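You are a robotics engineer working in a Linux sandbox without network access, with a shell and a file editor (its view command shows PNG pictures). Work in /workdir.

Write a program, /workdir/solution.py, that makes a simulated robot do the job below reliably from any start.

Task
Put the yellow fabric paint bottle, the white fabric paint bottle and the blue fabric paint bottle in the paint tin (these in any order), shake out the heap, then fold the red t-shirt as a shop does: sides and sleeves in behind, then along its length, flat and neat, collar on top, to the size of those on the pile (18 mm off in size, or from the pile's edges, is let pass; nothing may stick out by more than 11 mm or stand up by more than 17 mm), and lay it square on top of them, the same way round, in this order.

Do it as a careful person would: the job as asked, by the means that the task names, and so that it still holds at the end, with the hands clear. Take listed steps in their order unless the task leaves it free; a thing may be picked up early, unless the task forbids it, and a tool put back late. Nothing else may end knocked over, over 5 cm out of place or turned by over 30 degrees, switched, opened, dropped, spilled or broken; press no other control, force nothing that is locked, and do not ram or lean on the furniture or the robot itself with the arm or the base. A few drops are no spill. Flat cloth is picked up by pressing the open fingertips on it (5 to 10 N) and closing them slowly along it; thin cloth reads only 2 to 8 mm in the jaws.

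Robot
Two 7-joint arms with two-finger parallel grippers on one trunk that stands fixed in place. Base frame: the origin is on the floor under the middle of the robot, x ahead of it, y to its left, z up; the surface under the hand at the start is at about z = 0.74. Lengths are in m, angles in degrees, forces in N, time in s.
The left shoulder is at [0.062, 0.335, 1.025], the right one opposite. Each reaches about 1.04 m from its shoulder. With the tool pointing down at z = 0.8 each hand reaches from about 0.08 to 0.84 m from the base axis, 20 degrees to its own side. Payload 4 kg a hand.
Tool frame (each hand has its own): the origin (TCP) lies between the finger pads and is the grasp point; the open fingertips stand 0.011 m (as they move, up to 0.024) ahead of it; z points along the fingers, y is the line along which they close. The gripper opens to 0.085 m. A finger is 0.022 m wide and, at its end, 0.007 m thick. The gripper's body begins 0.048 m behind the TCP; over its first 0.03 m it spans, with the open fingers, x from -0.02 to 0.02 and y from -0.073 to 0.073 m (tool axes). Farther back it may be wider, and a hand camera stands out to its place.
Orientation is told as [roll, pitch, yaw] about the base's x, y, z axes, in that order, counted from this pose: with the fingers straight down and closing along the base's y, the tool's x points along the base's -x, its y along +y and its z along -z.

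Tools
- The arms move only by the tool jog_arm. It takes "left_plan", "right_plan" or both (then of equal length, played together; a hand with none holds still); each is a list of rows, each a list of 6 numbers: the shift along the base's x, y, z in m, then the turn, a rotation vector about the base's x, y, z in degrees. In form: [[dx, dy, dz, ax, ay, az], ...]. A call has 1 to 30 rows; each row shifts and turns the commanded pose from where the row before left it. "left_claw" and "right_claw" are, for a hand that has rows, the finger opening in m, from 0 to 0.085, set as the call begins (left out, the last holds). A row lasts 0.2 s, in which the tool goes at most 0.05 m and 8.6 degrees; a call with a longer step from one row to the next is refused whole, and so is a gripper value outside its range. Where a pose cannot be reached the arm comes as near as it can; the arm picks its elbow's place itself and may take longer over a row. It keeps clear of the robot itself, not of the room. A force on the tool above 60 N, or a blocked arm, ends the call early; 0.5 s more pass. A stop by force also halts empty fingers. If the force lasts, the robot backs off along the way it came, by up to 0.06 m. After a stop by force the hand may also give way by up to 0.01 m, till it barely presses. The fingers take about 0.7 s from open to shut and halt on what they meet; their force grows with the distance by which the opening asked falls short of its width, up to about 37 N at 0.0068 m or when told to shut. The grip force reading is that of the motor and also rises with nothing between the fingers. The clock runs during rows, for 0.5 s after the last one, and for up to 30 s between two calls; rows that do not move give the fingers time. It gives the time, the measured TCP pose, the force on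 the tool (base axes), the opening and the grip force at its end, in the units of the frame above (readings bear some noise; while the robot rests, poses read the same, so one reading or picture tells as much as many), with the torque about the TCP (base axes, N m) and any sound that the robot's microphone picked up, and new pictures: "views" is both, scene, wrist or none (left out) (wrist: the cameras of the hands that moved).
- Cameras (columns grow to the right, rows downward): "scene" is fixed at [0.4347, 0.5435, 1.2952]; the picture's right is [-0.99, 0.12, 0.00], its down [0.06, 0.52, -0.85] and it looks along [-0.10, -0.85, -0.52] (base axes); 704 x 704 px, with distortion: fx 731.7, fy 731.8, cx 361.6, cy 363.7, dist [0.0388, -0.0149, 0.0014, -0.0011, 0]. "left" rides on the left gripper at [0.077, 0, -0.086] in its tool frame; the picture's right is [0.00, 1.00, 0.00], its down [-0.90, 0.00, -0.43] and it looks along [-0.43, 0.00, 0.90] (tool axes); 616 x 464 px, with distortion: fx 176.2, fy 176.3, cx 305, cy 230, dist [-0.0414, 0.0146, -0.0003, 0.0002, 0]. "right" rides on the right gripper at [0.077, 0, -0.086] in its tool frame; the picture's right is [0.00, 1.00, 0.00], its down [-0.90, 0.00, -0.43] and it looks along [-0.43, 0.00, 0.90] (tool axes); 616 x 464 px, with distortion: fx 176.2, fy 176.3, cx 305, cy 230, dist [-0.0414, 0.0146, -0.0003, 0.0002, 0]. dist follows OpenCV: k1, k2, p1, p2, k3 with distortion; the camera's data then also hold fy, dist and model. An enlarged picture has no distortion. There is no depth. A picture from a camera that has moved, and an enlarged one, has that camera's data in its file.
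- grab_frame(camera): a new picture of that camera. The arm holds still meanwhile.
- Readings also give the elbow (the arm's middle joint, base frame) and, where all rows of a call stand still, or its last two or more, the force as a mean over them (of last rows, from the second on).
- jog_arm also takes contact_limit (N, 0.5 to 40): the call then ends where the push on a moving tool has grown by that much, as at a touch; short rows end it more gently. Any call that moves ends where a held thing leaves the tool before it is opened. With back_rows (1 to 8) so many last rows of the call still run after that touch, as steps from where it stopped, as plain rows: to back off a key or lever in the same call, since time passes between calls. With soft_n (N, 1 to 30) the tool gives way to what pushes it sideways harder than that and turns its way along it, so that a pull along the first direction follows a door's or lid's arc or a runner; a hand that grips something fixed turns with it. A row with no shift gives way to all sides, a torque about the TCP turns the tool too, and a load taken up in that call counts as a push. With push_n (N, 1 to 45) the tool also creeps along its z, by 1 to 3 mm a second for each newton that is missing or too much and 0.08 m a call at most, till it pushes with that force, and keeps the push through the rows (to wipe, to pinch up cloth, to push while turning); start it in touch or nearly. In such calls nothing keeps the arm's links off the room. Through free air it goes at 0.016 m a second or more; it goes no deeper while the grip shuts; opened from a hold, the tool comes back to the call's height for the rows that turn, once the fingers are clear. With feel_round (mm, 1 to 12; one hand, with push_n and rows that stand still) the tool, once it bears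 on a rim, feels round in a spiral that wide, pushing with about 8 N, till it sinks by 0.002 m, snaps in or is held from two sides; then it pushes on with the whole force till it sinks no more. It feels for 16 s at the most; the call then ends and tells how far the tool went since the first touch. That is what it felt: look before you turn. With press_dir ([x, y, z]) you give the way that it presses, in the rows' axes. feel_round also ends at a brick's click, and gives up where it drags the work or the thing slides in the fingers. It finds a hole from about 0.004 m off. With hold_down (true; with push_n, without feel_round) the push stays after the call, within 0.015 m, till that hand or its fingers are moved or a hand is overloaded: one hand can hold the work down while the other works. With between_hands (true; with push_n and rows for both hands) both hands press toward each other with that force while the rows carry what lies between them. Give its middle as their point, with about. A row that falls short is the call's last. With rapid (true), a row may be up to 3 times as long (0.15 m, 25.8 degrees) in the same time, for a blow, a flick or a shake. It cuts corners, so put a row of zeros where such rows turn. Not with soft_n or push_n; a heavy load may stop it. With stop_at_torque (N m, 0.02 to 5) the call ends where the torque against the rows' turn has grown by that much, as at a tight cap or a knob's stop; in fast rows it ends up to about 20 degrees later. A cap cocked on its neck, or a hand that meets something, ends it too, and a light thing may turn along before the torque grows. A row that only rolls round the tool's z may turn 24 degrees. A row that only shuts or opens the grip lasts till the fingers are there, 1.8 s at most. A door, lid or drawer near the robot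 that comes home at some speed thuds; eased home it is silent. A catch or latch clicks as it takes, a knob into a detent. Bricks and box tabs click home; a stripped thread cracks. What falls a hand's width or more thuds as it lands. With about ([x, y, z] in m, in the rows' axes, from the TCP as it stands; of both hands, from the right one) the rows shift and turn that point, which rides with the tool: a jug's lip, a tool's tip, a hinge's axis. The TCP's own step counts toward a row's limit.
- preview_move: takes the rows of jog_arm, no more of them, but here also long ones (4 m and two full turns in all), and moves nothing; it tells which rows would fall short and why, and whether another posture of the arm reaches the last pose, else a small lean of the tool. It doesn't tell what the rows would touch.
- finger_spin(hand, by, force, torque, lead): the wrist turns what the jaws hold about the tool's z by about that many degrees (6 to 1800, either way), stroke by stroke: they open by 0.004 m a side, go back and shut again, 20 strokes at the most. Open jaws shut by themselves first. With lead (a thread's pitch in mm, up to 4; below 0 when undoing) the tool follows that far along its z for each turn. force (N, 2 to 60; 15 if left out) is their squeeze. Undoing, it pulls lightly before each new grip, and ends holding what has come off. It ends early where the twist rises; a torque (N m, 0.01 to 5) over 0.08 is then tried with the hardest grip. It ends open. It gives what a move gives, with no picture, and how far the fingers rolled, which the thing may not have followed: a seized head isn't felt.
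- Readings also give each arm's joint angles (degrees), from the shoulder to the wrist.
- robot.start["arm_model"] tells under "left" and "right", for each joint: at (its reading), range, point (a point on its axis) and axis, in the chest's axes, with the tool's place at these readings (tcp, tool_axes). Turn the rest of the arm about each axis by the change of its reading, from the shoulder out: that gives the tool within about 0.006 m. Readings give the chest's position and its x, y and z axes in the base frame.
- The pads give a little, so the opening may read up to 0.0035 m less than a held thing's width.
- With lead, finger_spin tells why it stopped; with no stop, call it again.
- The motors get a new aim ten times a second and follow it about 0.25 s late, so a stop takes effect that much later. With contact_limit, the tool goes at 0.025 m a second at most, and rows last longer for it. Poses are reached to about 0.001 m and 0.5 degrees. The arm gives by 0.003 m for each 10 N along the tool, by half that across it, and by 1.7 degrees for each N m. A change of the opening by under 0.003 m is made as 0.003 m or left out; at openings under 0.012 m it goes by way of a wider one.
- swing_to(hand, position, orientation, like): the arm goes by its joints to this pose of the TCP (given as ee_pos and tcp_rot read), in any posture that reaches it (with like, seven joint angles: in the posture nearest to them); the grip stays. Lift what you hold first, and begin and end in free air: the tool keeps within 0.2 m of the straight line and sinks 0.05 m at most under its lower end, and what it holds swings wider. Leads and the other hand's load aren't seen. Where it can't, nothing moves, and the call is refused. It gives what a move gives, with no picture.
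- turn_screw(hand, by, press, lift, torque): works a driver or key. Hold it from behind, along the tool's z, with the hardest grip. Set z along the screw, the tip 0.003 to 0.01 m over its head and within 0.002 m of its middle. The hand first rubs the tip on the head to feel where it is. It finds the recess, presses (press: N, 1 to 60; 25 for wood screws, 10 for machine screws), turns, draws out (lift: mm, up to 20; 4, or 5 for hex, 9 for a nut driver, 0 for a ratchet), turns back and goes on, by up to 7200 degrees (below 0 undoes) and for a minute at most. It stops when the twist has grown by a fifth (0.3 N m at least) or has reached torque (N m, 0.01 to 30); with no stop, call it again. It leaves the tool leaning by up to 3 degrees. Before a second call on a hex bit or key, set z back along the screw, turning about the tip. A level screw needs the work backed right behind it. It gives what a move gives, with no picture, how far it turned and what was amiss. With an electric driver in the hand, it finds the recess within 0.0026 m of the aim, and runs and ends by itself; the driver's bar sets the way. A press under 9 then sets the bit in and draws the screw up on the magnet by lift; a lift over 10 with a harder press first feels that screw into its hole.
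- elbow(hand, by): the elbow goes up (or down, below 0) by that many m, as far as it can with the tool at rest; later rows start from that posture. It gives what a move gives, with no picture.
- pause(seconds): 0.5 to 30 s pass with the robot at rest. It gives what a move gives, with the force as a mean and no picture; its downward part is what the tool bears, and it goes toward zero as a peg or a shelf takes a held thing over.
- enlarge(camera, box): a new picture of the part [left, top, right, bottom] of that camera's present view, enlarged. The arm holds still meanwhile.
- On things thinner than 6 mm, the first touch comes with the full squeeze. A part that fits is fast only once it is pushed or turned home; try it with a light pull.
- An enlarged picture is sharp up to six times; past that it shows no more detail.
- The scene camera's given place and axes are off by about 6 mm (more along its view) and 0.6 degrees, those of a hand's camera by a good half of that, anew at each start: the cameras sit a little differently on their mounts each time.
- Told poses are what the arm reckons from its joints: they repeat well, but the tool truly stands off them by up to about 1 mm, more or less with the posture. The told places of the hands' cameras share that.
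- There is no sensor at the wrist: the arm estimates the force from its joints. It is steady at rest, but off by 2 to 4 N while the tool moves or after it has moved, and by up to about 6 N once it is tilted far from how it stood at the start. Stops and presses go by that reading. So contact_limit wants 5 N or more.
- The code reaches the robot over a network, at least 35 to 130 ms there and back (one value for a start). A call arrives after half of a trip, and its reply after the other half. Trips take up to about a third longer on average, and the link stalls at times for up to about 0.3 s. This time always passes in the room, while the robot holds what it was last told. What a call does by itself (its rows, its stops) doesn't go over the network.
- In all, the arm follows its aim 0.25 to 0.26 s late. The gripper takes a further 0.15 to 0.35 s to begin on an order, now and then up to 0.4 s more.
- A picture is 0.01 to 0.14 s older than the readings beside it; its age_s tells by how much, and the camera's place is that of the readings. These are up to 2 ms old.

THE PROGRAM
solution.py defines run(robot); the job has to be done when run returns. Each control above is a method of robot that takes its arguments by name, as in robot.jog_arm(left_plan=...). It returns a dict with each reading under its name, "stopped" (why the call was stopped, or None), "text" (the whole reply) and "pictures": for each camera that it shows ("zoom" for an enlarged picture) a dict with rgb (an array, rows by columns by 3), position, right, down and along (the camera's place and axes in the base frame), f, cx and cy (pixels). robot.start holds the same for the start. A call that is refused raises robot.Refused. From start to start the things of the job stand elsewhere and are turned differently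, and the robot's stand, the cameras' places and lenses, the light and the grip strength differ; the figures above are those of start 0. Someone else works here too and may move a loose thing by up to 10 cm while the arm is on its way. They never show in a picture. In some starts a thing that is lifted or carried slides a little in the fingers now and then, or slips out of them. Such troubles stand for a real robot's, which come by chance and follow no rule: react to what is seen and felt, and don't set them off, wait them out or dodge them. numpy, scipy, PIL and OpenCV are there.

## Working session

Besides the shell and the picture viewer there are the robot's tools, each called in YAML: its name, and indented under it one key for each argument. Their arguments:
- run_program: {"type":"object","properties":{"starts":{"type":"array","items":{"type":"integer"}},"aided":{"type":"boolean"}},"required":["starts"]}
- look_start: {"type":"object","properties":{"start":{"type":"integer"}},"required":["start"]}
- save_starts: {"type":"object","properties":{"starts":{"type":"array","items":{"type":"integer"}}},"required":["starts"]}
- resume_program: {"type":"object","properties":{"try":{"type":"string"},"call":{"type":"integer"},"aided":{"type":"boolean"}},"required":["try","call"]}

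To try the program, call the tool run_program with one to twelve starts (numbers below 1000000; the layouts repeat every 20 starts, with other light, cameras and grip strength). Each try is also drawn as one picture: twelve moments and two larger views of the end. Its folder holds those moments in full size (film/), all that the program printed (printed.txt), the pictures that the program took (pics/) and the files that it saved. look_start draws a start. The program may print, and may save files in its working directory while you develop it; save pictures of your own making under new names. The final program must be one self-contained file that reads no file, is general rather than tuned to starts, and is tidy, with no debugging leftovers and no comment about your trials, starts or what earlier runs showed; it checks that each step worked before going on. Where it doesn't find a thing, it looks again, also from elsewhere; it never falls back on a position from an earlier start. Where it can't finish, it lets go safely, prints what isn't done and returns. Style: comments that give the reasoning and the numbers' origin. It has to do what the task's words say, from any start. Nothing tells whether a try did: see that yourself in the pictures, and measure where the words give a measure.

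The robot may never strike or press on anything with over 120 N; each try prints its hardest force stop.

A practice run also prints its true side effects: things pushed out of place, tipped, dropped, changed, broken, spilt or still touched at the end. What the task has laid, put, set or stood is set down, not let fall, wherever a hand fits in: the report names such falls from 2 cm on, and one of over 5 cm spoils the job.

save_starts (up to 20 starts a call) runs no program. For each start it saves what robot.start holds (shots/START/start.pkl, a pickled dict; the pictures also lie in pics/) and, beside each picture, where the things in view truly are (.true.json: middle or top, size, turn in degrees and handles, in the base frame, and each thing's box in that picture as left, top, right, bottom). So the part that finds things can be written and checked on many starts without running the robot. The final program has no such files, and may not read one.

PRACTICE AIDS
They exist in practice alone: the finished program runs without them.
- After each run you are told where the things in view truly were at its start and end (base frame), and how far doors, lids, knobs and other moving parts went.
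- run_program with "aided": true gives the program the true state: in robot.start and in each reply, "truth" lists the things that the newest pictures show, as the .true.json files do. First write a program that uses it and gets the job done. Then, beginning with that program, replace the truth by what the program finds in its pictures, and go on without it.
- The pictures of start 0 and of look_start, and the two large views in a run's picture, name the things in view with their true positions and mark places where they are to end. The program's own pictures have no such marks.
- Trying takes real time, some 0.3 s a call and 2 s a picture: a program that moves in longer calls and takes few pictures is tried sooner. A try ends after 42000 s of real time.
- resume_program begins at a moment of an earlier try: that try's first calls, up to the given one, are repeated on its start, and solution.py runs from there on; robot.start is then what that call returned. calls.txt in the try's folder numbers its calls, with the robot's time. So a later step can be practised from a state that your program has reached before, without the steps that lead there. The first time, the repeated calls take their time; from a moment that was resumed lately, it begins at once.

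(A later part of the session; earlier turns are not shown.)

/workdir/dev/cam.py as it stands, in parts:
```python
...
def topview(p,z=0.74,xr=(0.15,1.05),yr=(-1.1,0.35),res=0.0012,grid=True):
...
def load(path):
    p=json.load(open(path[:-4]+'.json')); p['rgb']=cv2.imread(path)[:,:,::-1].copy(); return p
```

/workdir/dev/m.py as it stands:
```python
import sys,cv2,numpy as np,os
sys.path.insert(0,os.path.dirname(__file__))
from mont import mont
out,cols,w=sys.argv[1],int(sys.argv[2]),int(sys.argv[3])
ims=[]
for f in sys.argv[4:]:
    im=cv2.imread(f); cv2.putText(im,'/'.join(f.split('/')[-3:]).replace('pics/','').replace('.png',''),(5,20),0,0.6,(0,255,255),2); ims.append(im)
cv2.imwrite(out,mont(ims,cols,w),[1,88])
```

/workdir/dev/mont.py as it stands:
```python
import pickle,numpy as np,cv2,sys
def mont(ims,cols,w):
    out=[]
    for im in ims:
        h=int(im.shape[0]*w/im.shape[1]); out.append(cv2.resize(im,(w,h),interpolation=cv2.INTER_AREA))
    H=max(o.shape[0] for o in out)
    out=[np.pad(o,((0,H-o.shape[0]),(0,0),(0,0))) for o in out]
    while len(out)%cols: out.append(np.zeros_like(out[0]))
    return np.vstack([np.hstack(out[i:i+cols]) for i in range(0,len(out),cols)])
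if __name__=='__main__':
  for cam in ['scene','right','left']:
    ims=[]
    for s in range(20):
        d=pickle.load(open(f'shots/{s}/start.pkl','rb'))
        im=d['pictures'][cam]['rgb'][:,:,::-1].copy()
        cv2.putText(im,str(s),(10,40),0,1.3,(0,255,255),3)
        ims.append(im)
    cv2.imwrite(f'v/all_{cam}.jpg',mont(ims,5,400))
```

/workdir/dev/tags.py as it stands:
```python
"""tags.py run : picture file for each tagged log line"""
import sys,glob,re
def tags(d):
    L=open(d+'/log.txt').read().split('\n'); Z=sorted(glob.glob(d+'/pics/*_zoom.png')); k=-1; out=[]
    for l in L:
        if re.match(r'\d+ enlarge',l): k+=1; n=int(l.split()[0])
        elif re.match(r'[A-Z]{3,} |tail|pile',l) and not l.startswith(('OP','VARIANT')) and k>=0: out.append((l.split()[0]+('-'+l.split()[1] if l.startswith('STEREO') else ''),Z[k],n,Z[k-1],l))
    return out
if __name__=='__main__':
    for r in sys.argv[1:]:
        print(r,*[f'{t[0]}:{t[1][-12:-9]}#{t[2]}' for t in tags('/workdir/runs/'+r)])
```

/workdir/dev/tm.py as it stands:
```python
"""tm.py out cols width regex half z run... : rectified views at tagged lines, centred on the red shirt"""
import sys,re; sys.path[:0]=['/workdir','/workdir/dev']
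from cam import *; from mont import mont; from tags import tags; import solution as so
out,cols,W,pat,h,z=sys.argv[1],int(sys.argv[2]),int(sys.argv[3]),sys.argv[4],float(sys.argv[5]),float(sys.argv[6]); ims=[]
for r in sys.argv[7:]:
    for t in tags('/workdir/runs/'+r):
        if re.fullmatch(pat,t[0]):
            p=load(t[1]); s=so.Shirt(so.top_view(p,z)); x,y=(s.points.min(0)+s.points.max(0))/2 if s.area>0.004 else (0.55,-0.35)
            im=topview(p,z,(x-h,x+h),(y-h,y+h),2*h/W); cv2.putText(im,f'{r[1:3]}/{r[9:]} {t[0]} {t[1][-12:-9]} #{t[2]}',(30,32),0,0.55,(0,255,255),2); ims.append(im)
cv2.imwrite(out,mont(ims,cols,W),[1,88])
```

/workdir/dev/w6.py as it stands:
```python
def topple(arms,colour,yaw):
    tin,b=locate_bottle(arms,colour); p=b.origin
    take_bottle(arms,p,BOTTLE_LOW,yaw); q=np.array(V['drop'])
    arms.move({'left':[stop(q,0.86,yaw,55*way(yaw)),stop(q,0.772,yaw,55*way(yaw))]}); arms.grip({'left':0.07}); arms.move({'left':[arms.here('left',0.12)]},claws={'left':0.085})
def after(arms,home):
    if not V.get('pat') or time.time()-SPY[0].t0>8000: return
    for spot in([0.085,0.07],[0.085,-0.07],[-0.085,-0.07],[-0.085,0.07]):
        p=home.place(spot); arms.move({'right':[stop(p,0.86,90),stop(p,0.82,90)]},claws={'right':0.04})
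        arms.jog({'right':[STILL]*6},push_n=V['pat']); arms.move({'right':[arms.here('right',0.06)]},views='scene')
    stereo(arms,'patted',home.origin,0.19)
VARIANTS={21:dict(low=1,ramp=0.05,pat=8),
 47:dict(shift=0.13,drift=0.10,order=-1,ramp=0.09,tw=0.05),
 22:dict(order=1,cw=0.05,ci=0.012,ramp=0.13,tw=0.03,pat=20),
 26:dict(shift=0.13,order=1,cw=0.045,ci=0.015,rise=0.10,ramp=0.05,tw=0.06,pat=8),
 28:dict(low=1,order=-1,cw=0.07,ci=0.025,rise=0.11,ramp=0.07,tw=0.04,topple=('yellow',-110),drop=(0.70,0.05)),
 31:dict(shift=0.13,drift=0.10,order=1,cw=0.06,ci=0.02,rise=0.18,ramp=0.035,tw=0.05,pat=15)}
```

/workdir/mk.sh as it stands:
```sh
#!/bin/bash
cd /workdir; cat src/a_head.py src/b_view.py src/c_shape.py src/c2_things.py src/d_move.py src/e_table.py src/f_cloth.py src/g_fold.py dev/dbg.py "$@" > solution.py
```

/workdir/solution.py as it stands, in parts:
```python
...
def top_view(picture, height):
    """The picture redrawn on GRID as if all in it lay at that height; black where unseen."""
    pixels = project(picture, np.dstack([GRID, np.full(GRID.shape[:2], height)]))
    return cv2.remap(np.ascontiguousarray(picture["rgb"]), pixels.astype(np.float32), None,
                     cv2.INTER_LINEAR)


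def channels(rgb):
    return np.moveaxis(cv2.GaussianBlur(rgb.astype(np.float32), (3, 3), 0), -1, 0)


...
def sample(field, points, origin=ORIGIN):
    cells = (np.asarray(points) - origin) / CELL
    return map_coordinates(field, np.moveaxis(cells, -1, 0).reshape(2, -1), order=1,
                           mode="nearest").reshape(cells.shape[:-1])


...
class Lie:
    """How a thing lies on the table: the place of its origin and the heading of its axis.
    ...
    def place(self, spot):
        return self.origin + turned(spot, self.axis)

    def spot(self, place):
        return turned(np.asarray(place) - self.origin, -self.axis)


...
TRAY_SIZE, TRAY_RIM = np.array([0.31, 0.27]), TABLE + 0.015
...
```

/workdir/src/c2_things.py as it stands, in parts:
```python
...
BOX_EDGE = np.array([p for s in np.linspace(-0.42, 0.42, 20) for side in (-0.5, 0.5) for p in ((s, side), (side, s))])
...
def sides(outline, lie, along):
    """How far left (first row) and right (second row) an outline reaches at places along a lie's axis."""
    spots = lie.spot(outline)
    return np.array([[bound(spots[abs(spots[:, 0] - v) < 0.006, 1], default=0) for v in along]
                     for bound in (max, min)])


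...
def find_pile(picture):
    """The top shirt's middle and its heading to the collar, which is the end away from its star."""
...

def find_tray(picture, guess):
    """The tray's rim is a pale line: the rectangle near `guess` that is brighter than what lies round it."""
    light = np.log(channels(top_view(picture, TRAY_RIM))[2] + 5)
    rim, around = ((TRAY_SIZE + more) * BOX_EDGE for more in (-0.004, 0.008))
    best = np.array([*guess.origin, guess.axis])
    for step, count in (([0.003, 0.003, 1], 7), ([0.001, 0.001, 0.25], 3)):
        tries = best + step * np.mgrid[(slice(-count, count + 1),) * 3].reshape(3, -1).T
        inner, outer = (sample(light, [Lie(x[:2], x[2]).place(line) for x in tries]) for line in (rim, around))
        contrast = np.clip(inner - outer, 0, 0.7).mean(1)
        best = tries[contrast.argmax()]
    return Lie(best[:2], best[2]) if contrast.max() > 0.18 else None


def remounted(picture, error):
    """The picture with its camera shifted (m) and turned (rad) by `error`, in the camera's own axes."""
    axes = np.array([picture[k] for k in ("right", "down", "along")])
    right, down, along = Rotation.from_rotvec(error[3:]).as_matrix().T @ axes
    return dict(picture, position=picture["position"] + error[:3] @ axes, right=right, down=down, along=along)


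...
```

View /workdir/v/b.jpg

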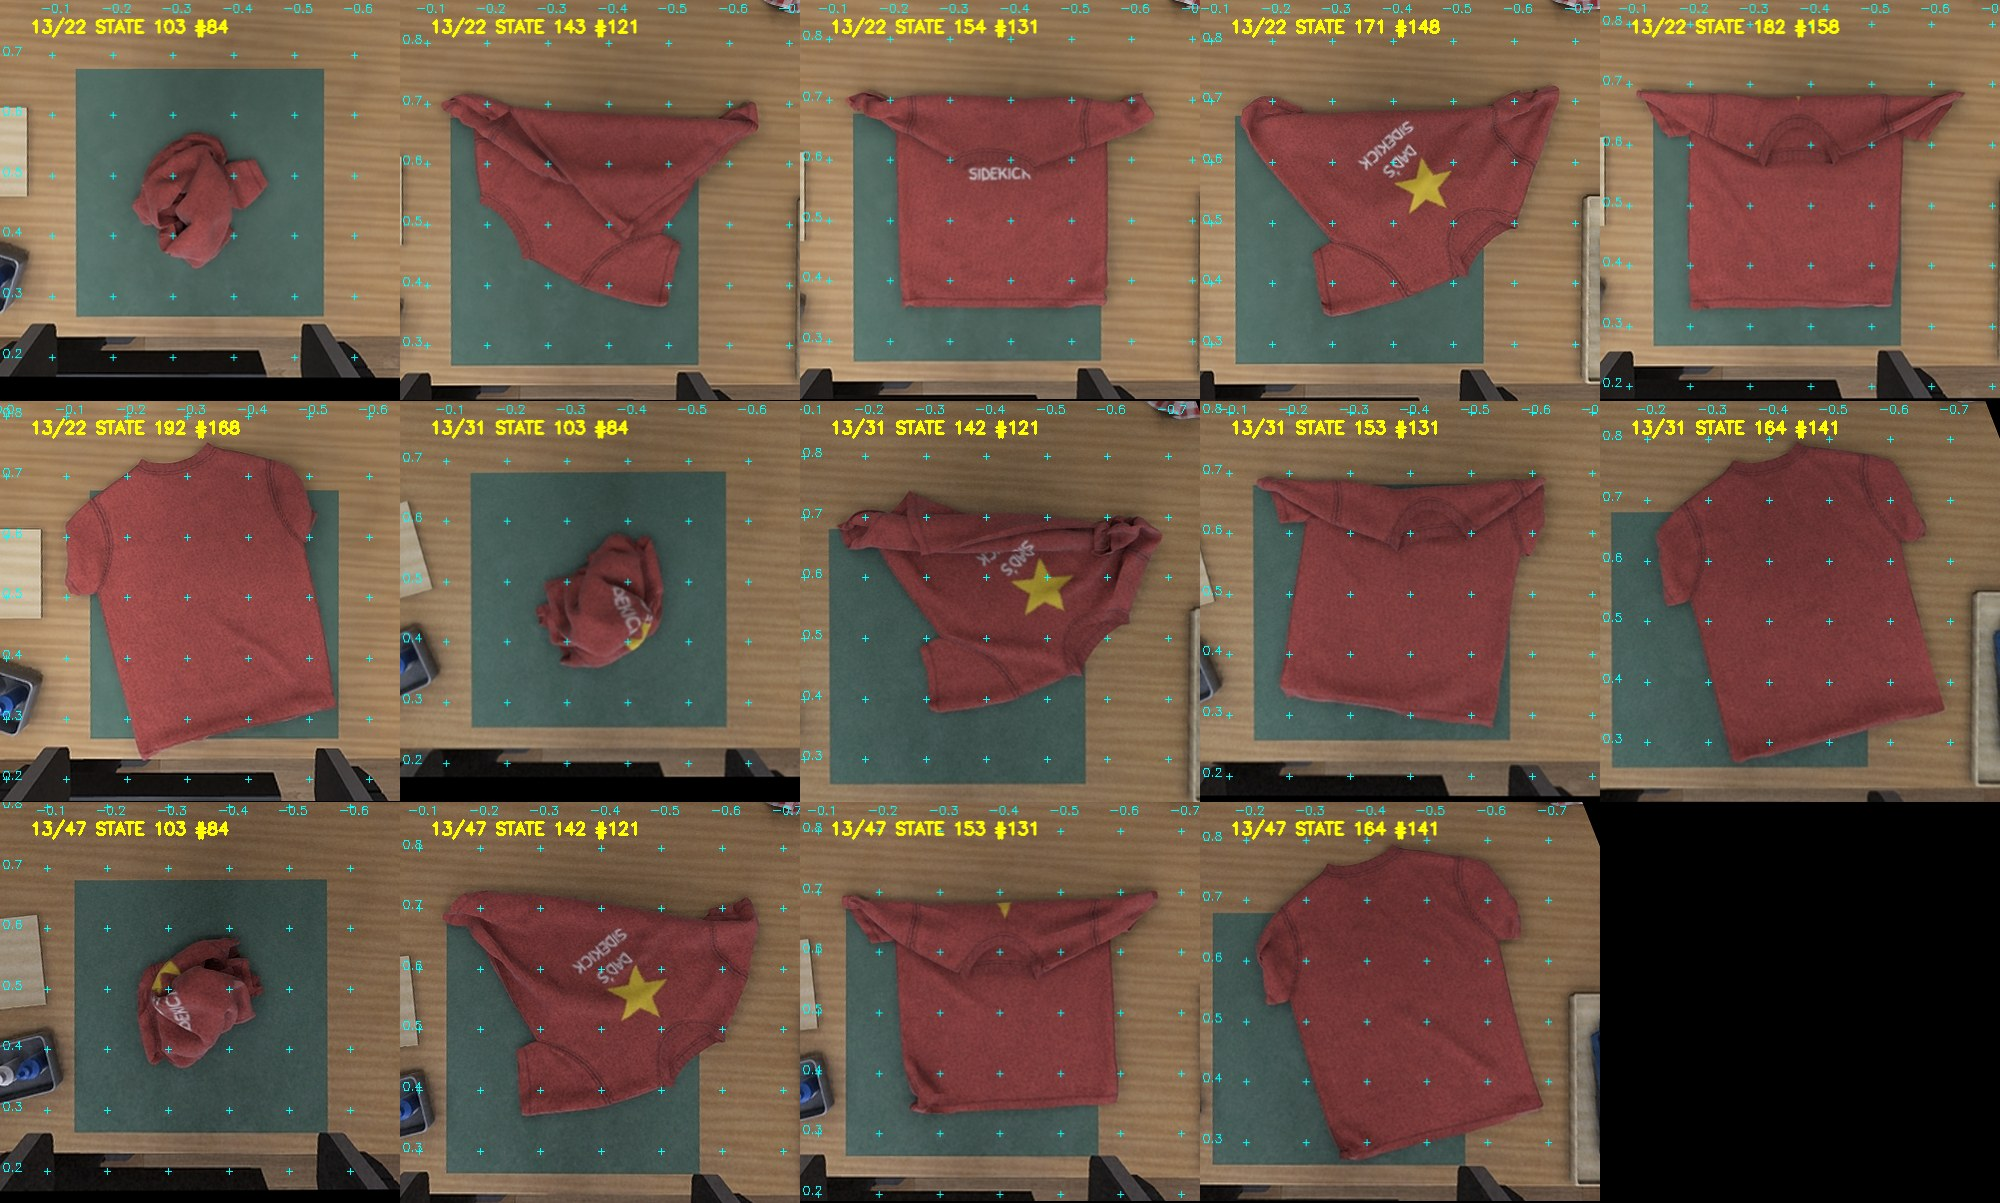

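```bash
cd /workdir; python3 dev/tm.py v/a.jpg 4 490 'LEFT|RIGHT|STEREO-strip' 0.29 0.748 013_start22 013_start26 013_start31; sed -n '/^left spots/,/^AGAIN/p' runs/013_start47/log.txt | cut -c1-230 | head -16; for s in 22 26 31; do echo; sed -n '/^drag spots/,$p' runs/013_start$s/log.txt | grep -v 'STEREO\|^      shirt' | cut -c1-200 | head -24; grep -B12 '^drag spots' runs/013_start$s/log.txt | grep 'true' | tail -2; done
```

```text
left spots {'left': ([0.337     , 0.18892588]), 'right': ([0.0334512 , 0.15436376])}
147 jog_a t=284.7 real=3498 {'left_claw': 0.035, 'right_claw': 0.035} stopped in row 11 (left hand): the arm was blocked (arm near the other arm); the commanded pose is now the mea | l [0.555, -0.192, 0.901] F[-2.4, 3.0, -2.4] w0.
148 jog_a t=285.9 real=3503 {'push_n': 7, 'views': 'wrist'}  | l [0.562, -0.189, 0.9] F[-4.3, 4.5, 2.0] w0.0355 | r [0.327, -0.355, 0.92] F[-0.4, 0.4, 0.5] w0.0355
149 jog_a t=287.4 real=3510 {'push_n': 7, 'left_claw': 0, 'right_claw': 0, 'views': 'wrist'}  | l [0.562, -0.189, 0.9] F[-4.4, 4.5, 2.1] w0.0 | r [0.326, -0.355, 0.918] F[0.7, -0.7, -0.7] w0.0
SLIPPED
150 jog_a t=289.0 real=3515 {'left_claw': 0.06, 'right_claw': 0.06}  | l [0.562, -0.188, 0.899] F[-3.4, 4.5, 0.7] w0.06 | r [0.326, -0.355, 0.918] F[0.6, -0.7, -0.8] w0.06
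151 jog_a t=289.8 real=3517   | l [0.541, -0.194, 0.935] F[-2.6, 2.7, 2.3] w0.06 | r [0.327, -0.355, 0.962] F[0.5, 1.4, -0.4] w0.06
152 jog_a t=293.2 real=3526 {'left_claw': 0.085, 'right_claw': 0.085}  | l [0.5, 0.2, 1.025] F[-1.8, 0.7, -0.2] w0.0852 | r [0.477, -0.33, 1.174] F[2.1, 0.4, 0.6] w0.0852
153 enlarge right
AGAIN 0.164 [ 0.313 -0.516] 16.0 HEM YOKE  FLAT 0.98 0.99 1.00 [[0.166, 0.173, 0.174, 0.208, 0.189], [-0.168, -0.167, -0.172, -0.22, -0.195]]
left spots {'left': ([0.337     , 0.19002843]), 'right': ([0.03325756, 0.15296287])}
154 jog_a t=297.0 real=3543 {'left_claw': 0.035, 'right_claw': 0.035}  | l [0.56, -0.204, 0.897] F[-2.6, 1.8, -0.9] w0.0355 | r [0.313, -0.358, 0.908] F[0.0, 0.7, 1.3] w0.0353 left hand out of reach, approached as far as the arm c
155 jog_a t=298.2 real=3548 {'push_n': 7, 'views': 'wrist'}  | l [0.564, -0.203, 0.894] F[-5.2, 3.4, -0.2] w0.0355 | r [0.314, -0.358, 0.903] F[1.1, -1.2, 0.5] w0.0353
156 jog_a t=299.6 real=3555 {'push_n': 7, 'left_claw': 0, 'right_claw': 0, 'views': 'wrist'}  | l [0.565, -0.202, 0.893] F[-3.3, 3.1, -0.9] w0.0 | r [0.314, -0.358, 0.902] F[0.6, -0.3, 0.8] w0.0
SLIPPED
157 jog_a t=301.3 real=3561 {'left_claw': 0.06, 'right_claw': 0.06}  | l [0.565, -0.203, 0.894] F[-3.3, 3.0, -0.2] w0.0605 | r [0.314, -0.358, 0.902] F[0.6, -0.3, 0.8] w0.0605

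drag spots {'left': ([0.10427892, 0.08312624]), 'right': ([ 0.106927  , -0.08273887])}
233 jog_a t=457.4 real=7137 {'left_claw': 0.03, 'right_claw': 0.03}  | l [0.477, -0.25, 0.775] F[-0.6, -2.1, 3.4] w0.03 | r [0.523, -0.421, 0.773] F[-0.4, 0.5, 1.9] w0.03
234 jog_a t=458.6 real=7192 {'push_n': 7, 'views': 'wrist'}  | l [0.478, -0.25, 0.773] F[0.1, -0.3, 7.5] w0.0304 | r [0.523, -0.421, 0.771] F[1.0, 0.7, 7.0] w0.03
235 jog_a t=460.0 real=7240 {'push_n': 7, 'left_claw': 0, 'right_claw': 0, 'views': 'wrist'}  | l [0.477, -0.251, 0.774] F[-0.9, 0.0, 7.2] w0.0063 | r [0.523, -0.42, 0.772] F[-0.6, 1.9, 7.5] w0.0063
236 jog_a t=463.7 real=7361 {'views': 'scene'}  | l [0.761, -0.181, 0.821] F[-2.3, 0.2, 7.1] w0.0061 | r [0.809, -0.358, 0.822] F[-1.4, 0.6, 3.9] w0.0061
      true folded green t-shirt [0.706, -0.299] 104.0
      true shirt tray [0.701, -0.301] 104.0
237 jog_a t=466.0 real=7434 {'left_claw': 0.035, 'right_claw': 0.035, 'views': 'wrist'}  | l [0.762, -0.18, 0.822] F[-0.4, 0.4, 3.1] w0.0349 | r [0.81, -0.357, 0.821] F[1.7, 0.8, 3.5] w0.0357
238 jog_a t=466.8 real=7456   | l [0.749, -0.164, 0.849] F[0.1, -0.6, -0.4] w0.0349 | r [0.802, -0.364, 0.861] F[1.1, 0.2, -0.3] w0.0353
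239 jog_a t=469.5 real=7470 {'left_claw': 0.085, 'right_claw': 0.085}  | l [0.501, 0.2, 1.028] F[0.4, -0.1, 0.1] w0.0848 | r [0.479, -0.329, 1.176] F[0.5, 0.2, 0.3] w0.0853
240 jog_a t=471.2 real=7475   | r [0.627, -0.298, 1.104] F[1.2, 0.2, -0.1] w0.0853
241 enlarge right
LAID [-0.01  -0.001] -0.1 [0.232 0.222] [-0.125 -0.111] [0.105 0.109]
242 jog_a t=472.8 real=7481   | r [0.626, -0.337, 1.104] F[1.5, 0.3, 1.3] w0.0853
243 enlarge right
244 jog_a t=473.6 real=7485   | r [0.627, -0.26, 1.104] F[0.4, -0.7, 0.4] w0.0853
245 enlarge right
246 jog_a t=475.4 real=7493   | r [0.635, -0.293, 1.104] F[0.2, 1.4, 0.3] w0.0853
247 enlarge right
248 jog_a t=478.8 real=7517 {'right_claw': 0.026}  | r [0.565, -0.334, 0.785] F[-0.3, -0.3, 1.7] w0.026
      true folded green t-shirt [0.712, -0.298] 104.0
249 jog_a t=480.1 real=7557 {'contact_limit': 8} stopped in row 1 (right hand): the force on the tool changed by as much as was asked; the commanded pose now l | r [0.566, -0.333, 0.778] F[0.0, 0.2, 3
      true folded green t-shirt [0.713, -0.297] 104.0
250 jog_a t=481.4 real=7591 {'right_claw': 0.022}  | r [0.566, -0.333, 0.778] F[0.7, 1.0, 1.6] w0.0221
      true folded green t-shirt [0.704, -0.298] 105.0
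      true shirt tray [0.7, -0.3] 104.0

drag spots {'left': ([0.08997239, 0.08378146]), 'right': ([ 0.10130018, -0.08441238])}
260 jog_a t=524.0 real=7970 {'left_claw': 0.06, 'right_claw': 0.06}  | l [0.433, -0.255, 0.772] F[-0.2, 0.3, -0.9] w0.0599 | r [0.501, -0.423, 0.772] F[0.1, -0.2, 0.3] w0.0599
261 jog_a t=525.2 real=8000 {'push_n': 7, 'views': 'wrist'}  | l [0.434, -0.257, 0.769] F[-0.7, 1.8, 5.7] w0.0605 | r [0.501, -0.422, 0.767] F[1.9, -1.4, 4.2] w0.0605
262 jog_a t=528.3 real=8150 {'push_n': 7, 'left_claw': 0, 'right_claw': 0, 'views': 'wrist'}  | l [0.434, -0.258, 0.774] F[-0.3, 0.9, 6.7] w0.0092 | r [0.501, -0.422, 0.772] F[-2.5, 0.2, 8.5] w0.0081
263 jog_a t=531.7 real=8310 {'views': 'scene'}  | l [0.718, -0.146, 0.819] F[-1.7, -0.7, 4.3] w0.0087 | r [0.788, -0.316, 0.823] F[-1.5, -0.1, 6.0] w0.0076
      true folded green t-shirt [0.719, -0.265] 98.0
264 jog_a t=534.0 real=8483 {'left_claw': 0.035, 'right_claw': 0.035, 'views': 'wrist'}  | l [0.719, -0.146, 0.82] F[0.9, 0.8, 0.4] w0.0347 | r [0.788, -0.315, 0.824] F[0.2, 1.5, 0.4] w0.0353
265 jog_a t=535.7 real=8551   | l [0.711, -0.134, 0.854] F[1.4, 0.6, 0.9] w0.0347 | r [0.783, -0.321, 0.86] F[1.4, 2.5, -1.5] w0.0353
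266 jog_a t=538.6 real=8560 {'left_claw': 0.085, 'right_claw': 0.085}  | l [0.5, 0.2, 1.025] F[1.4, 1.1, -0.1] w0.0848 | r [0.477, -0.33, 1.176] F[1.2, 0.9, -2.9] w0.0851
267 jog_a t=540.2 real=8565   | r [0.604, -0.263, 1.103] F[0.8, 1.3, -1.5] w0.0851
268 enlarge right
LAID [0.002 0.002] -1.0 [0.246 0.227] [-0.12  -0.111] [0.122 0.116]
269 jog_a t=541.8 real=8574   | r [0.604, -0.301, 1.105] F[0.6, 0.9, -0.6] w0.0851
270 enlarge right
271 jog_a t=542.7 real=8579   | r [0.604, -0.223, 1.104] F[-0.2, 1.0, -0.5] w0.0851
272 enlarge right
273 jog_a t=543.8 real=8585   | r [0.599, -0.265, 1.105] F[-1.9, 0.7, -0.8] w0.0851
274 enlarge right
275 jog_a t=547.1 real=8601 {'right_claw': 0.026}  | r [0.531, -0.316, 0.785] F[-0.3, 2.0, -2.9] w0.026
276 jog_a t=548.2 real=8639 {'contact_limit': 8}  | r [0.531, -0.316, 0.771] F[0.7, 0.2, -0.8] w0.026
277 jog_a t=550.3 real=8700 {'right_claw': 0}  | r [0.531, -0.316, 0.771] F[0.4, 0.5, -1.0] w0.0053
      true shirt tray [0.675, -0.267] 109.0
      true folded green t-shirt [0.718, -0.265] 98.0
278 jog_a t=556.7 real=9031 {'views': 'scene'}  | r [0.591, -0.686, 0.772] F[0.9, 2.4, -0.7] w0.0048
      true folded green t-shirt [0.679, -0.264] 109.0
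      true shirt tray [0.675, -0.266] 109.0

drag spots {'left': ([0.09750883, 0.08584498]), 'right': ([ 0.10614872, -0.08679545])}
207 jog_a t=387.2 real=5427 {'left_claw': 0.05, 'right_claw': 0.05}  | l [0.48, -0.253, 0.772] F[-2.0, -2.3, 0.9] w0.0506 | r [0.533, -0.431, 0.772] F[-0.7, 0.4, -0.2] w0.0499
208 jog_a t=388.4 real=5487 {'push_n': 7, 'views': 'wrist'}  | l [0.482, -0.256, 0.769] F[-1.8, -1.1, 5.7] w0.0509 | r [0.533, -0.431, 0.769] F[-0.9, -0.9, 6.9] w0.0506
209 jog_a t=394.1 real=5742 {'push_n': 7, 'left_claw': 0, 'right_claw': 0, 'views': 'wrist'}  | l [0.482, -0.258, 0.772] F[-2.8, -1.6, 7.6] w0.0077 | r [0.534, -0.431, 0.772] F[-0.9, -0.8, 7.3] w0.008
210 jog_a t=397.4 real=5931 {'views': 'scene'}  | l [0.769, -0.172, 0.816] F[-4.6, -1.5, 5.1] w0.0077 | r [0.821, -0.355, 0.821] F[-2.3, -1.7, 4.3] w0.007
      true folded green t-shirt [0.803, -0.288] 92.0
211 jog_a t=399.8 real=6048 {'left_claw': 0.035, 'right_claw': 0.035, 'views': 'wrist'}  | l [0.769, -0.171, 0.817] F[-2.7, 0.3, 2.0] w0.0355 | r [0.822, -0.355, 0.823] F[0.4, 0.4, 1.1] w0.0352
      true folded green t-shirt [0.801, -0.289] 93.0
212 jog_a t=400.7 real=6083   | l [0.757, -0.157, 0.847] F[-2.9, 0.9, -0.5] w0.0355 | r [0.813, -0.361, 0.859] F[-0.9, -0.1, -2.6] w0.0352
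213 jog_a t=403.2 real=6133 {'left_claw': 0.085, 'right_claw': 0.085}  | l [0.502, 0.2, 1.027] F[-0.8, -1.0, 0.4] w0.0851 | r [0.479, -0.33, 1.177] F[-0.4, -0.9, -0.7] w0.0851
214 jog_a t=405.0 real=6138   | r [0.642, -0.29, 1.103] F[-1.5, -0.6, 0.7] w0.0851
215 enlarge right
LAID [-0.01   0.005] -2.0 [0.247 0.23 ] [-0.132 -0.109] [0.11  0.115]
216 jog_a t=406.2 real=6143   | r [0.641, -0.331, 1.104] F[-0.5, 0.8, 0.1] w0.0851
217 enlarge right
218 jog_a t=407.2 real=6148   | r [0.641, -0.251, 1.104] F[0.2, 0.2, -0.9] w0.0851
219 enlarge right
220 jog_a t=408.4 real=6152   | r [0.636, -0.293, 1.104] F[-1.1, 0.4, -0.2] w0.0851
221 enlarge right
222 jog_a t=411.8 real=6167 {'right_claw': 0.026}  | r [0.577, -0.326, 0.786] F[0.6, -0.4, -0.1] w0.0256
223 jog_a t=413.1 real=6192 {'contact_limit': 8}  | r [0.577, -0.326, 0.77] F[-2.8, -0.1, 0.4] w0.0259
      true folded green t-shirt [0.802, -0.289] 93.0
224 jog_a t=414.4 real=6215 {'right_claw': 0}  | r [0.577, -0.326, 0.771] F[-1.4, -0.3, 0.1] w0.0048
      true shirt tray [0.725, -0.291] 103.0
      true folded green t-shirt [0.718, -0.293] 104.0
      true shirt tray [0.715, -0.294] 103.0
```

View /workdir/v/a.jpg

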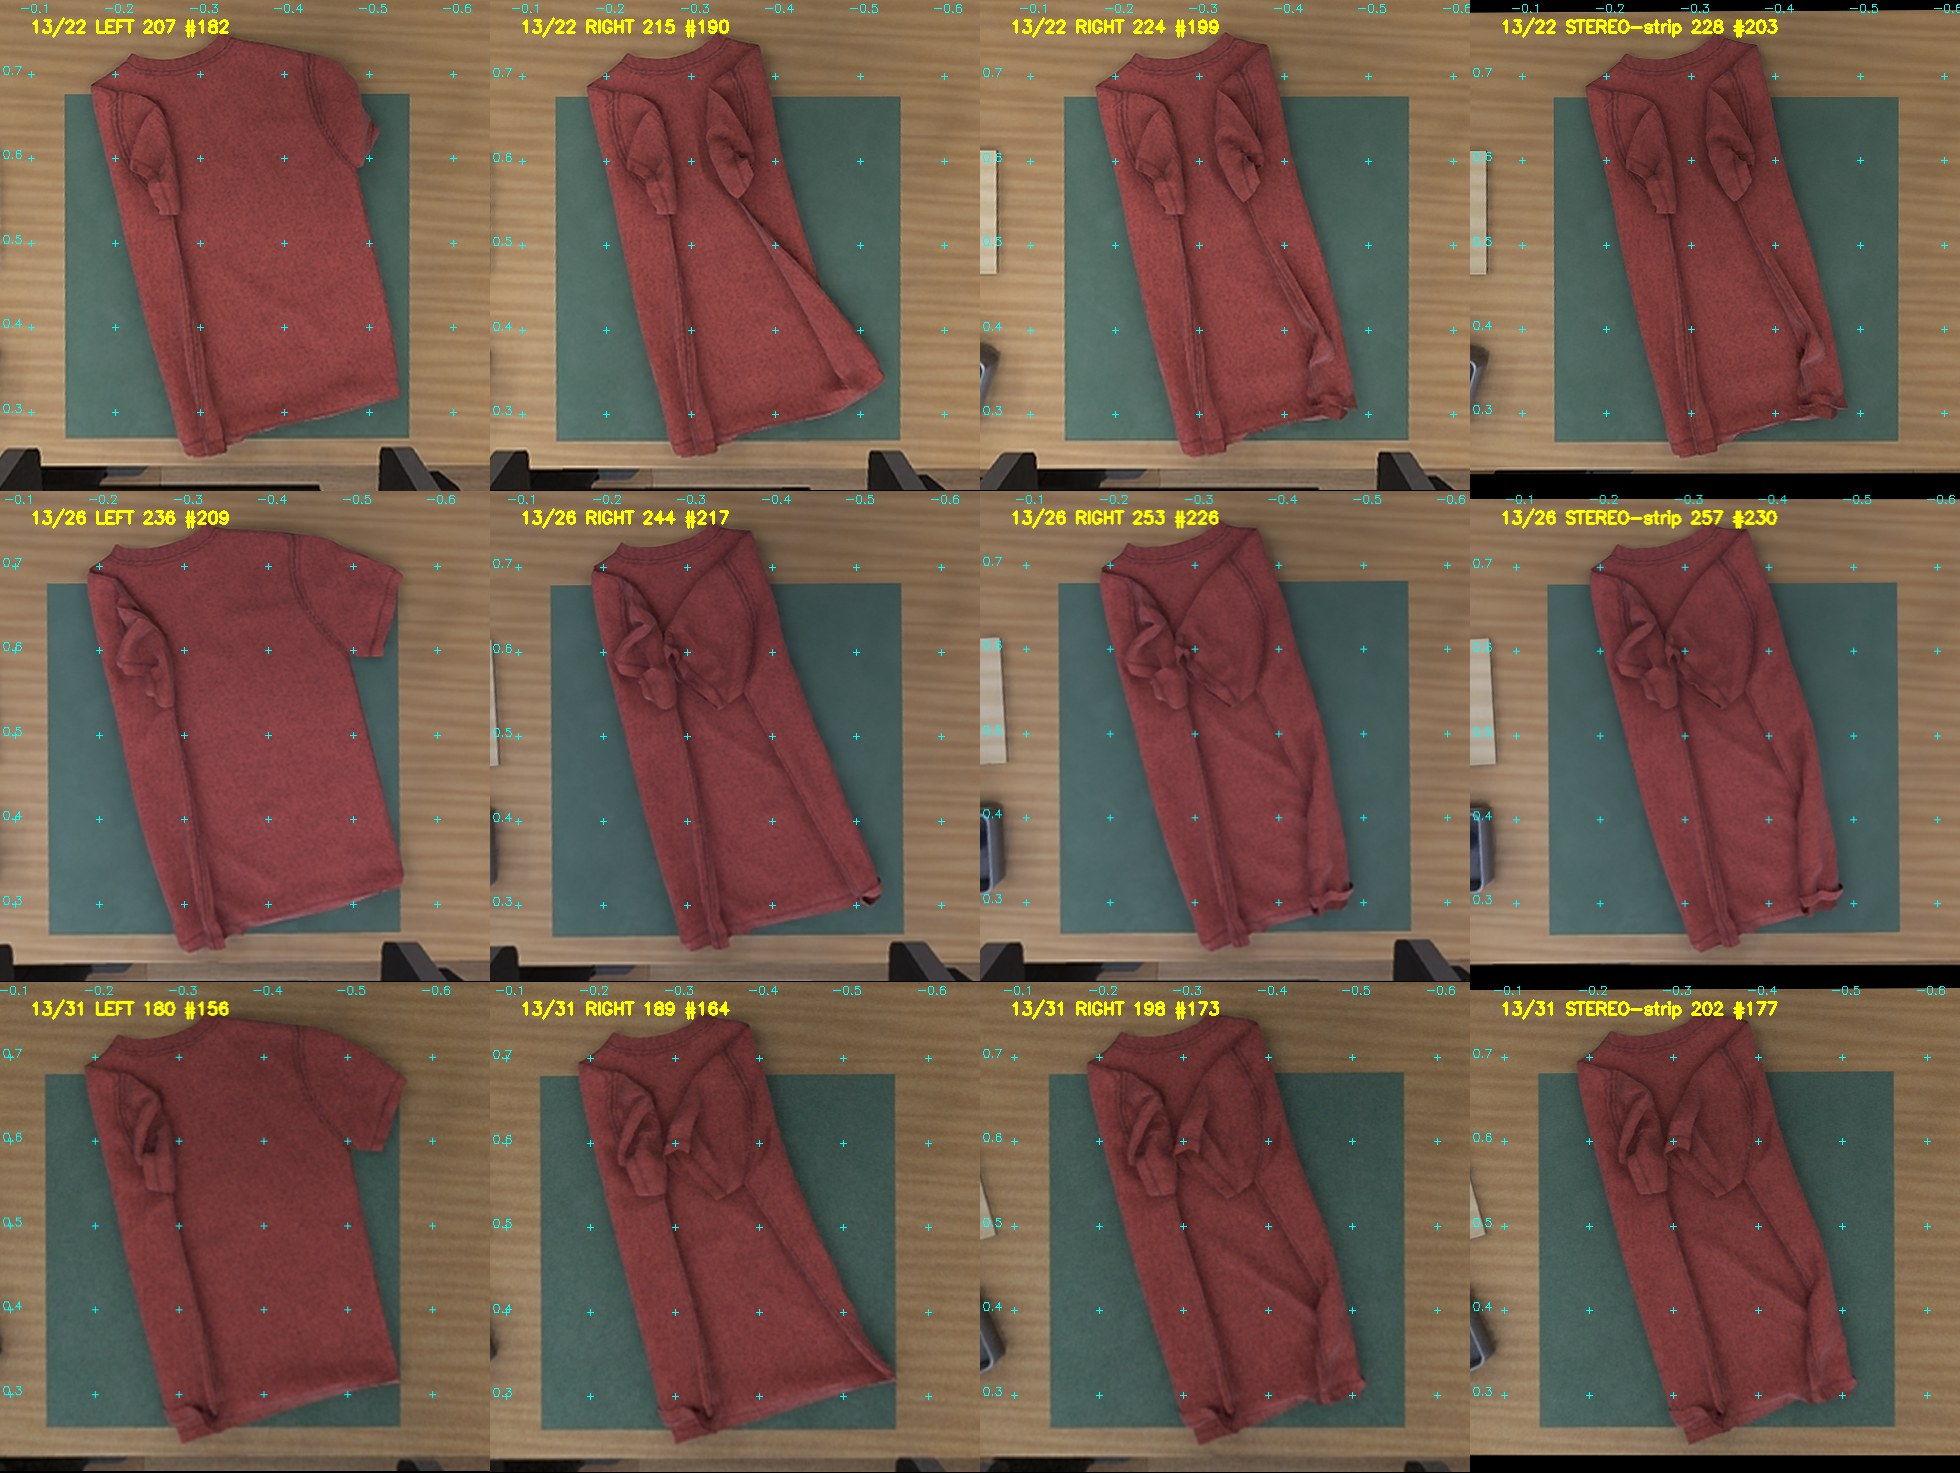

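```bash
cd /workdir; cat > /tmp/q4.py <<'E'
import sys,glob,json,re,time; sys.path[:0]=['/workdir','/workdir/dev']
import solution as so, numpy as np, cv2
from solution import *
from cam import load,topview
from mont import mont
ims=[]
for f,c,a in [('013_start22/pics/084',(0.422,-0.722),11),('013_start22/pics/255',(0.7,-0.3),-166),('013_start31/pics/094',(0.391,-0.862),0),('012_start36/pics/186',(0.407,-0.723),0)]:
    p=load(f'/workdir/runs/{f}_zoom.png'); L=Lie(c,a); v=top_view(p,TRAY_RIM).astype(float)
    ims.append(topview(p,TRAY_RIM,(c[0]-.2,c[0]+.2),(c[1]-.2,c[1]+.2),0.4/480))
    d=np.arange(-0.02,0.0121,0.002); t=np.linspace(-.1,.1,30)
    print(f)
    for k in (0,1):
        for s in(-1,1):
            P=np.zeros((len(d),30,2)); P[...,k]=s*(TRAY_SIZE[k]/2+d[:,None]); P[...,1-k]=t
            B=sample(v[...,2],L.place(P)).mean(1); R=sample(v[...,0],L.place(P)).mean(1)
            print(k,s,B.round().astype(int),(100*B/R).round().astype(int))
cv2.imwrite('/workdir/v/a.jpg',mont(ims,4,480))
E
python3 /tmp/q4.py | tr -s ' ' | cut -c1-170
```

```text
013_start22/pics/084
0 -1 [102 100 99 85 56 47 94 139 105 76 80 82 84 86 88 89 90] [79 79 79 78 71 67 78 81 74 64 64 63 63 63 62 62 62]
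0 1 [127 125 119 111 104 101 96 117 137 100 68 70 73 75 77 79 80] [81 81 80 78 77 77 77 79 80 73 61 60 59 59 59 59 58]
1 -1 [ 91 92 85 71 93 110 67 47 50 53 57 59 60 62 64 64 65] [81 82 81 78 80 80 68 57 57 57 57 57 57 57 57 57 57]
1 1 [123 123 122 119 116 112 107 84 47 47 107 132 99 91 94 95 96] [84 83 83 83 83 83 83 80 70 68 80 80 72 69 69 69 71]
013_start22/pics/255
0 -1 [ 88 87 84 79 77 75 71 87 108 79 50 55 59 62 65 66 67] [78 78 78 77 78 78 77 79 79 71 57 57 57 58 58 57 57]
0 1 [111 105 101 84 47 39 94 140 82 54 62 63 64 65 65 65 64] [ 81 79 79 77 67 62 79 87 91 108 117 118 118 118 118 118 117]
1 -1 [106 108 107 106 105 103 101 91 60 58 113 123 78 74 77 79 80] [85 82 81 81 81 81 81 80 74 72 81 83 81 85 86 86 86]
1 1 [ 96 98 86 69 97 120 77 61 64 66 68 71 72 74 75 76 77] [80 81 79 76 79 80 73 68 69 68 68 68 68 67 67 67 67]
013_start31/pics/094
0 -1 [ 89 87 85 82 80 76 61 39 44 93 128 92 68 78 76 75 74] [83 83 82 81 81 80 78 72 73 83 86 79 69 70 68 68 68]
0 1 [107 110 109 108 103 98 92 91 81 88 123 106 54 56 61 64 67] [82 82 82 82 81 80 79 79 78 79 83 80 62 60 61 61 61]
1 -1 [71 74 79 83 86 86 78 72 87 97 78 58 55 55 55 55 55] [83 83 84 84 84 84 83 81 82 81 76 69 67 67 67 67 67]
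1 1 [108 108 107 106 103 99 92 73 48 43 77 111 101 83 81 82 84] [87 86 86 86 86 85 85 84 77 73 80 82 77 71 69 68 67]
012_start36/pics/186
0 -1 [ 97 95 93 91 91 81 59 41 60 115 137 98 77 78 79 82 83] [86 85 84 84 83 83 79 72 78 85 85 77 69 67 67 66 66]
0 1 [106 108 109 108 107 100 95 92 91 87 119 117 67 56 62 66 65] [83 84 84 84 84 83 82 81 81 79 83 82 71 64 64 63 62]
1 -1 [ 80 86 88 89 91 91 90 79 65 80 103 84 53 51 53 55 58] [90 86 85 85 85 85 86 84 81 82 83 77 64 60 60 60 60]
1 1 [115 115 113 110 107 104 92 64 46 90 127 102 82 84 86 87 88] [87 87 87 87 87 87 86 82 74 82 85 79 72 71 71 70 70]
```

View /workdir/v/a.jpg

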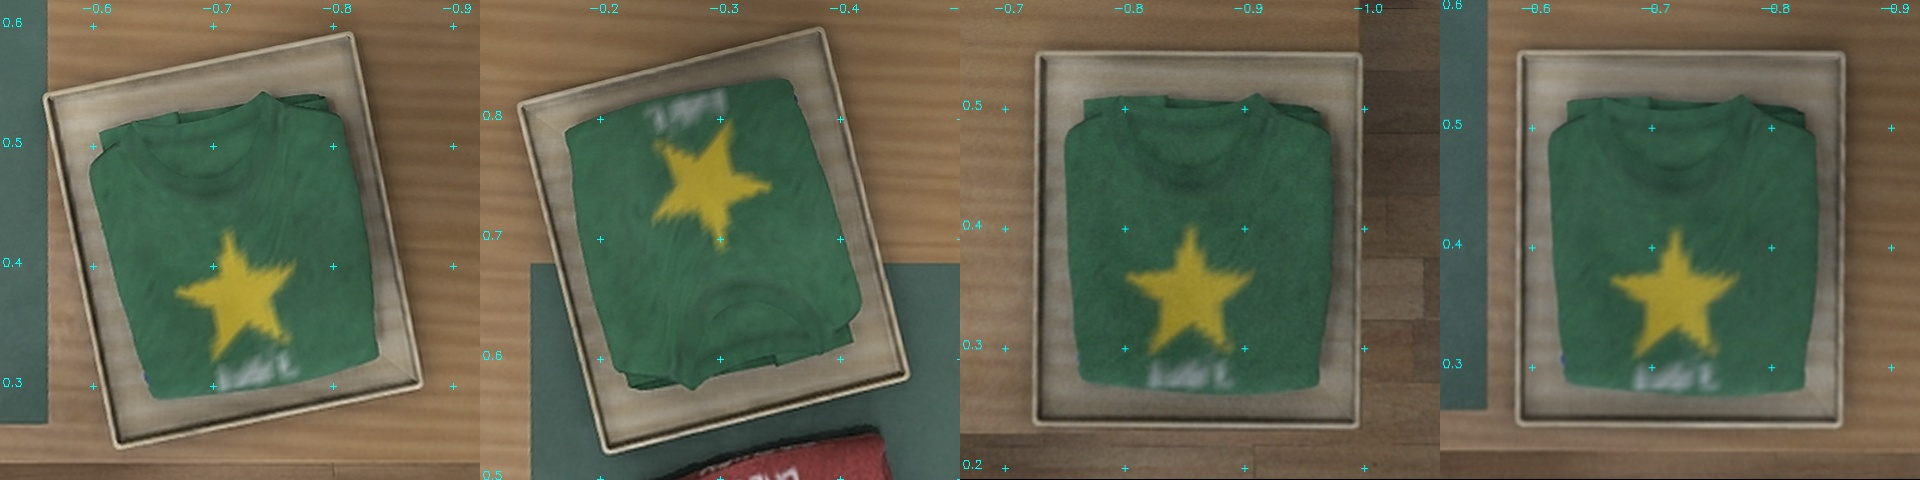

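```bash
cd /workdir; python3 - <<'E'
p='src/c2_things.py'; s=open(p).read()
a=s.index('def find_tray'); b=s.index('def remounted')
s=s[:a]+'''def find_tray(picture, guess):
    """The tray's rim is a pale line 4 mm wide: the rectangle near `guess` that is darker on both sides."""
    light = np.log(channels(top_view(picture, TRAY_RIM))[2] + 5)
    best = np.array([*guess.origin, guess.axis])
    for step, count in (([0.002, 0.002, 0.8], 8), ([0.0007, 0.0007, 0.25], 3)):
        tries = best + step * np.mgrid[(slice(-count, count + 1),) * 3].reshape(3, -1).T
        inner, rim, outer = (sample(light, [Lie(x[:2], x[2]).place((TRAY_SIZE + more) * BOX_EDGE) for x in tries])
                             for more in (-0.014, -0.005, 0.004))
        contrast = np.clip(rim - np.maximum(inner, outer), 0, 0.4).mean(1)
        best = tries[contrast.argmax()]
    return Lie(best[:2], best[2]) if contrast.max() > 0.08 else None


'''+s[b:]
open(p,'w').write(s)
E
./mk.sh dev/w6.py; cat > /tmp/q1.py <<'E'
import sys,glob,json,re,time; sys.path[:0]=['/workdir','/workdir/dev']
import solution as so, numpy as np, cv2
from solution import *
from cam import load
from tags import tags
src=open('/workdir/src/c2_things.py').read(); a=src.index('def find_tray'); exec(re.sub(r'return Lie\(best.*','return best,contrast.max()',src[a:src.index('def remounted')]))
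R=[]
for d in sorted(glob.glob('/workdir/runs/01[23]*')):
  for t in tags(d):
    if t[0]!='pile' and t[0]!='STEREO-laid': continue
    p=load(t[1]); pile=find_pile(p) if t[0]=='pile' else last
    t0=time.time(); b,c=find_tray(p,pile); w=max(find_tray(p,Lie(pile.origin+o,pile.axis))[1] for o in([0.03,0.03],[-.03,.0])); last=pile
    print(t[1][14:-9],t[0],pile.spot(b[:2]).round(3),round(b[2]-pile.axis,1),round(c,2),round(w,2),round(time.time()-t0,2))
E
python3 /tmp/q1.py | awk '{printf "%s | ", $0; if (NR%2==0) print ""}' | sed 's/_start/./g; s/.pics//g' | cut -c1-150; python3 dev/m.py v/a.jpg 3 640 runs/013_start22/pics/234_zoom.png runs/013_start26/pics/263_zoom.png runs/013_start31/pics/209_zoom.png runs/013_start22/pics/233_scene.png runs/013_start26/pics/262_scene.png runs/013_start31/pics/208_scene.png; ls runs/013_start26/pics | sed -n '/^25[7-9]\|^26/p' | grep png | tr '\n' ' '
```

```text
012.20/084 pile [0.001 0.002] -0.3 0.16 0.08 0.6 | 012.20/096 pile [ 0.002 -0.001] -1.4 0.14 0.06 0.63 | 
012.20/106 pile [ 0.005 -0.001] -1.0 0.13 0.06 0.59 | 012.20/119 pile [ 0.005 -0.002] -1.6 0.13 0.06 0.6 | 
012.20/129 pile [0.007 0.001] -1.1 0.19 0.1 0.59 | 012.20/140 pile [0.003 0.003] -1.3 0.16 0.09 0.74 | 
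012.25/226 pile [0.003 0.002] -1.6 0.27 0.12 0.59 | 012.25/235 pile [0.003 0.003] -1.0 0.22 0.11 0.59 | 
012.25/244 pile [0.003 0.003] -1.0 0.23 0.11 0.6 | 012.25/255 pile [0.005 0.001] -1.1 0.29 0.15 0.6 | 
012.25/264 pile [0.003 0.002] -1.6 0.27 0.13 0.61 | 012.27/084 pile [0.003 0.003] -1.0 0.25 0.12 0.59 | 
012.27/094 pile [0.003 0.003] -1.1 0.22 0.1 0.59 | 012.27/105 pile [0.003 0.003] -1.1 0.22 0.1 0.61 | 
012.27/116 pile [0.006 0.   ] -1.1 0.27 0.13 0.61 | 012.27/127 pile [0.003 0.004] -1.0 0.25 0.13 0.61 | 
012.33/165 pile [0.004 0.001] -1.1 0.27 0.14 0.62 | 012.33/178 pile [-0.    -0.001] -4.2 0.19 0.05 0.61 | 
012.33/193 pile [0. 0.] -4.8 0.16 0.05 0.63 | 012.33/203 pile [0.005 0.002] -1.3 0.3 0.15 0.62 | 
012.33/212 pile [0.004 0.002] -1.3 0.27 0.14 0.6 | 012.39/085 pile [0.003 0.002] -1.1 0.24 0.12 0.59 | 
012.39/097 pile [ 0.001 -0.   ] -1.8 0.26 0.12 0.62 | 012.39/108 pile [0.003 0.003] -0.8 0.21 0.1 0.65 | 
012.39/120 pile [0.005 0.001] -1.1 0.28 0.13 0.6 | 012.39/129 pile [0.004 0.003] -1.1 0.24 0.13 0.59 | 
013.21/084 pile [0.005 0.002] -0.6 0.17 0.09 0.59 | 013.21/093 pile [0.005 0.003] -1.0 0.15 0.09 0.59 | 
013.22/084 pile [0.005 0.   ] -0.8 0.16 0.07 0.6 | 013.22/094 pile [0.006 0.001] -0.8 0.14 0.07 0.59 | 
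013.22/246 pile [0.006 0.001] -1.0 0.15 0.07 0.6 | 013.22/255 pile [0.004 0.003] -1.1 0.19 0.1 0.59 | 
013.22/270 STEREO-laid [0.002 0.001] -1.1 0.18 0.09 0.6 | 013.26/085 pile [0.003 0.003] -1.0 0.22 0.1 0.59 | 
013.26/095 pile [0.003 0.003] -0.8 0.19 0.09 0.6 | 013.26/275 pile [0.003 0.003] -0.8 0.2 0.09 0.6 | 
013.26/284 pile [0.006 0.   ] -1.1 0.27 0.13 0.59 | 013.26/299 STEREO-laid [ 0.005 -0.001] -1.1 0.26 0.16 0.59 | 
013.28/225 pile [0.003 0.002] -0.8 0.23 0.12 0.59 | 013.28/234 pile [0.003 0.003] -1.0 0.19 0.09 0.59 | 
013.31/084 pile [0.001 0.005] -1.0 0.15 0.07 0.58 | 013.31/094 pile [0.001 0.006] -0.8 0.15 0.07 0.62 | 
013.31/221 pile [0.    0.006] -0.8 0.14 0.07 0.59 | 013.31/231 pile [ 0.009 -0.001] -1.1 0.18 0.09 0.58 | 
013.31/247 STEREO-laid [ 0.009 -0.   ] -0.8 0.19 0.1 0.58 | 013.47/084 pile [0.003 0.002] -0.5 0.29 0.15 0.59 | 
013.47/093 pile [0.003 0.002] -1.0 0.24 0.12 0.59 | 
257_zoom.png 260_left.png 260_right.png 261_left.png 261_right.png 262_scene.png 263_zoom.png 264_scene.png 265_left.png 265_right.png 269_zoom.png 
```

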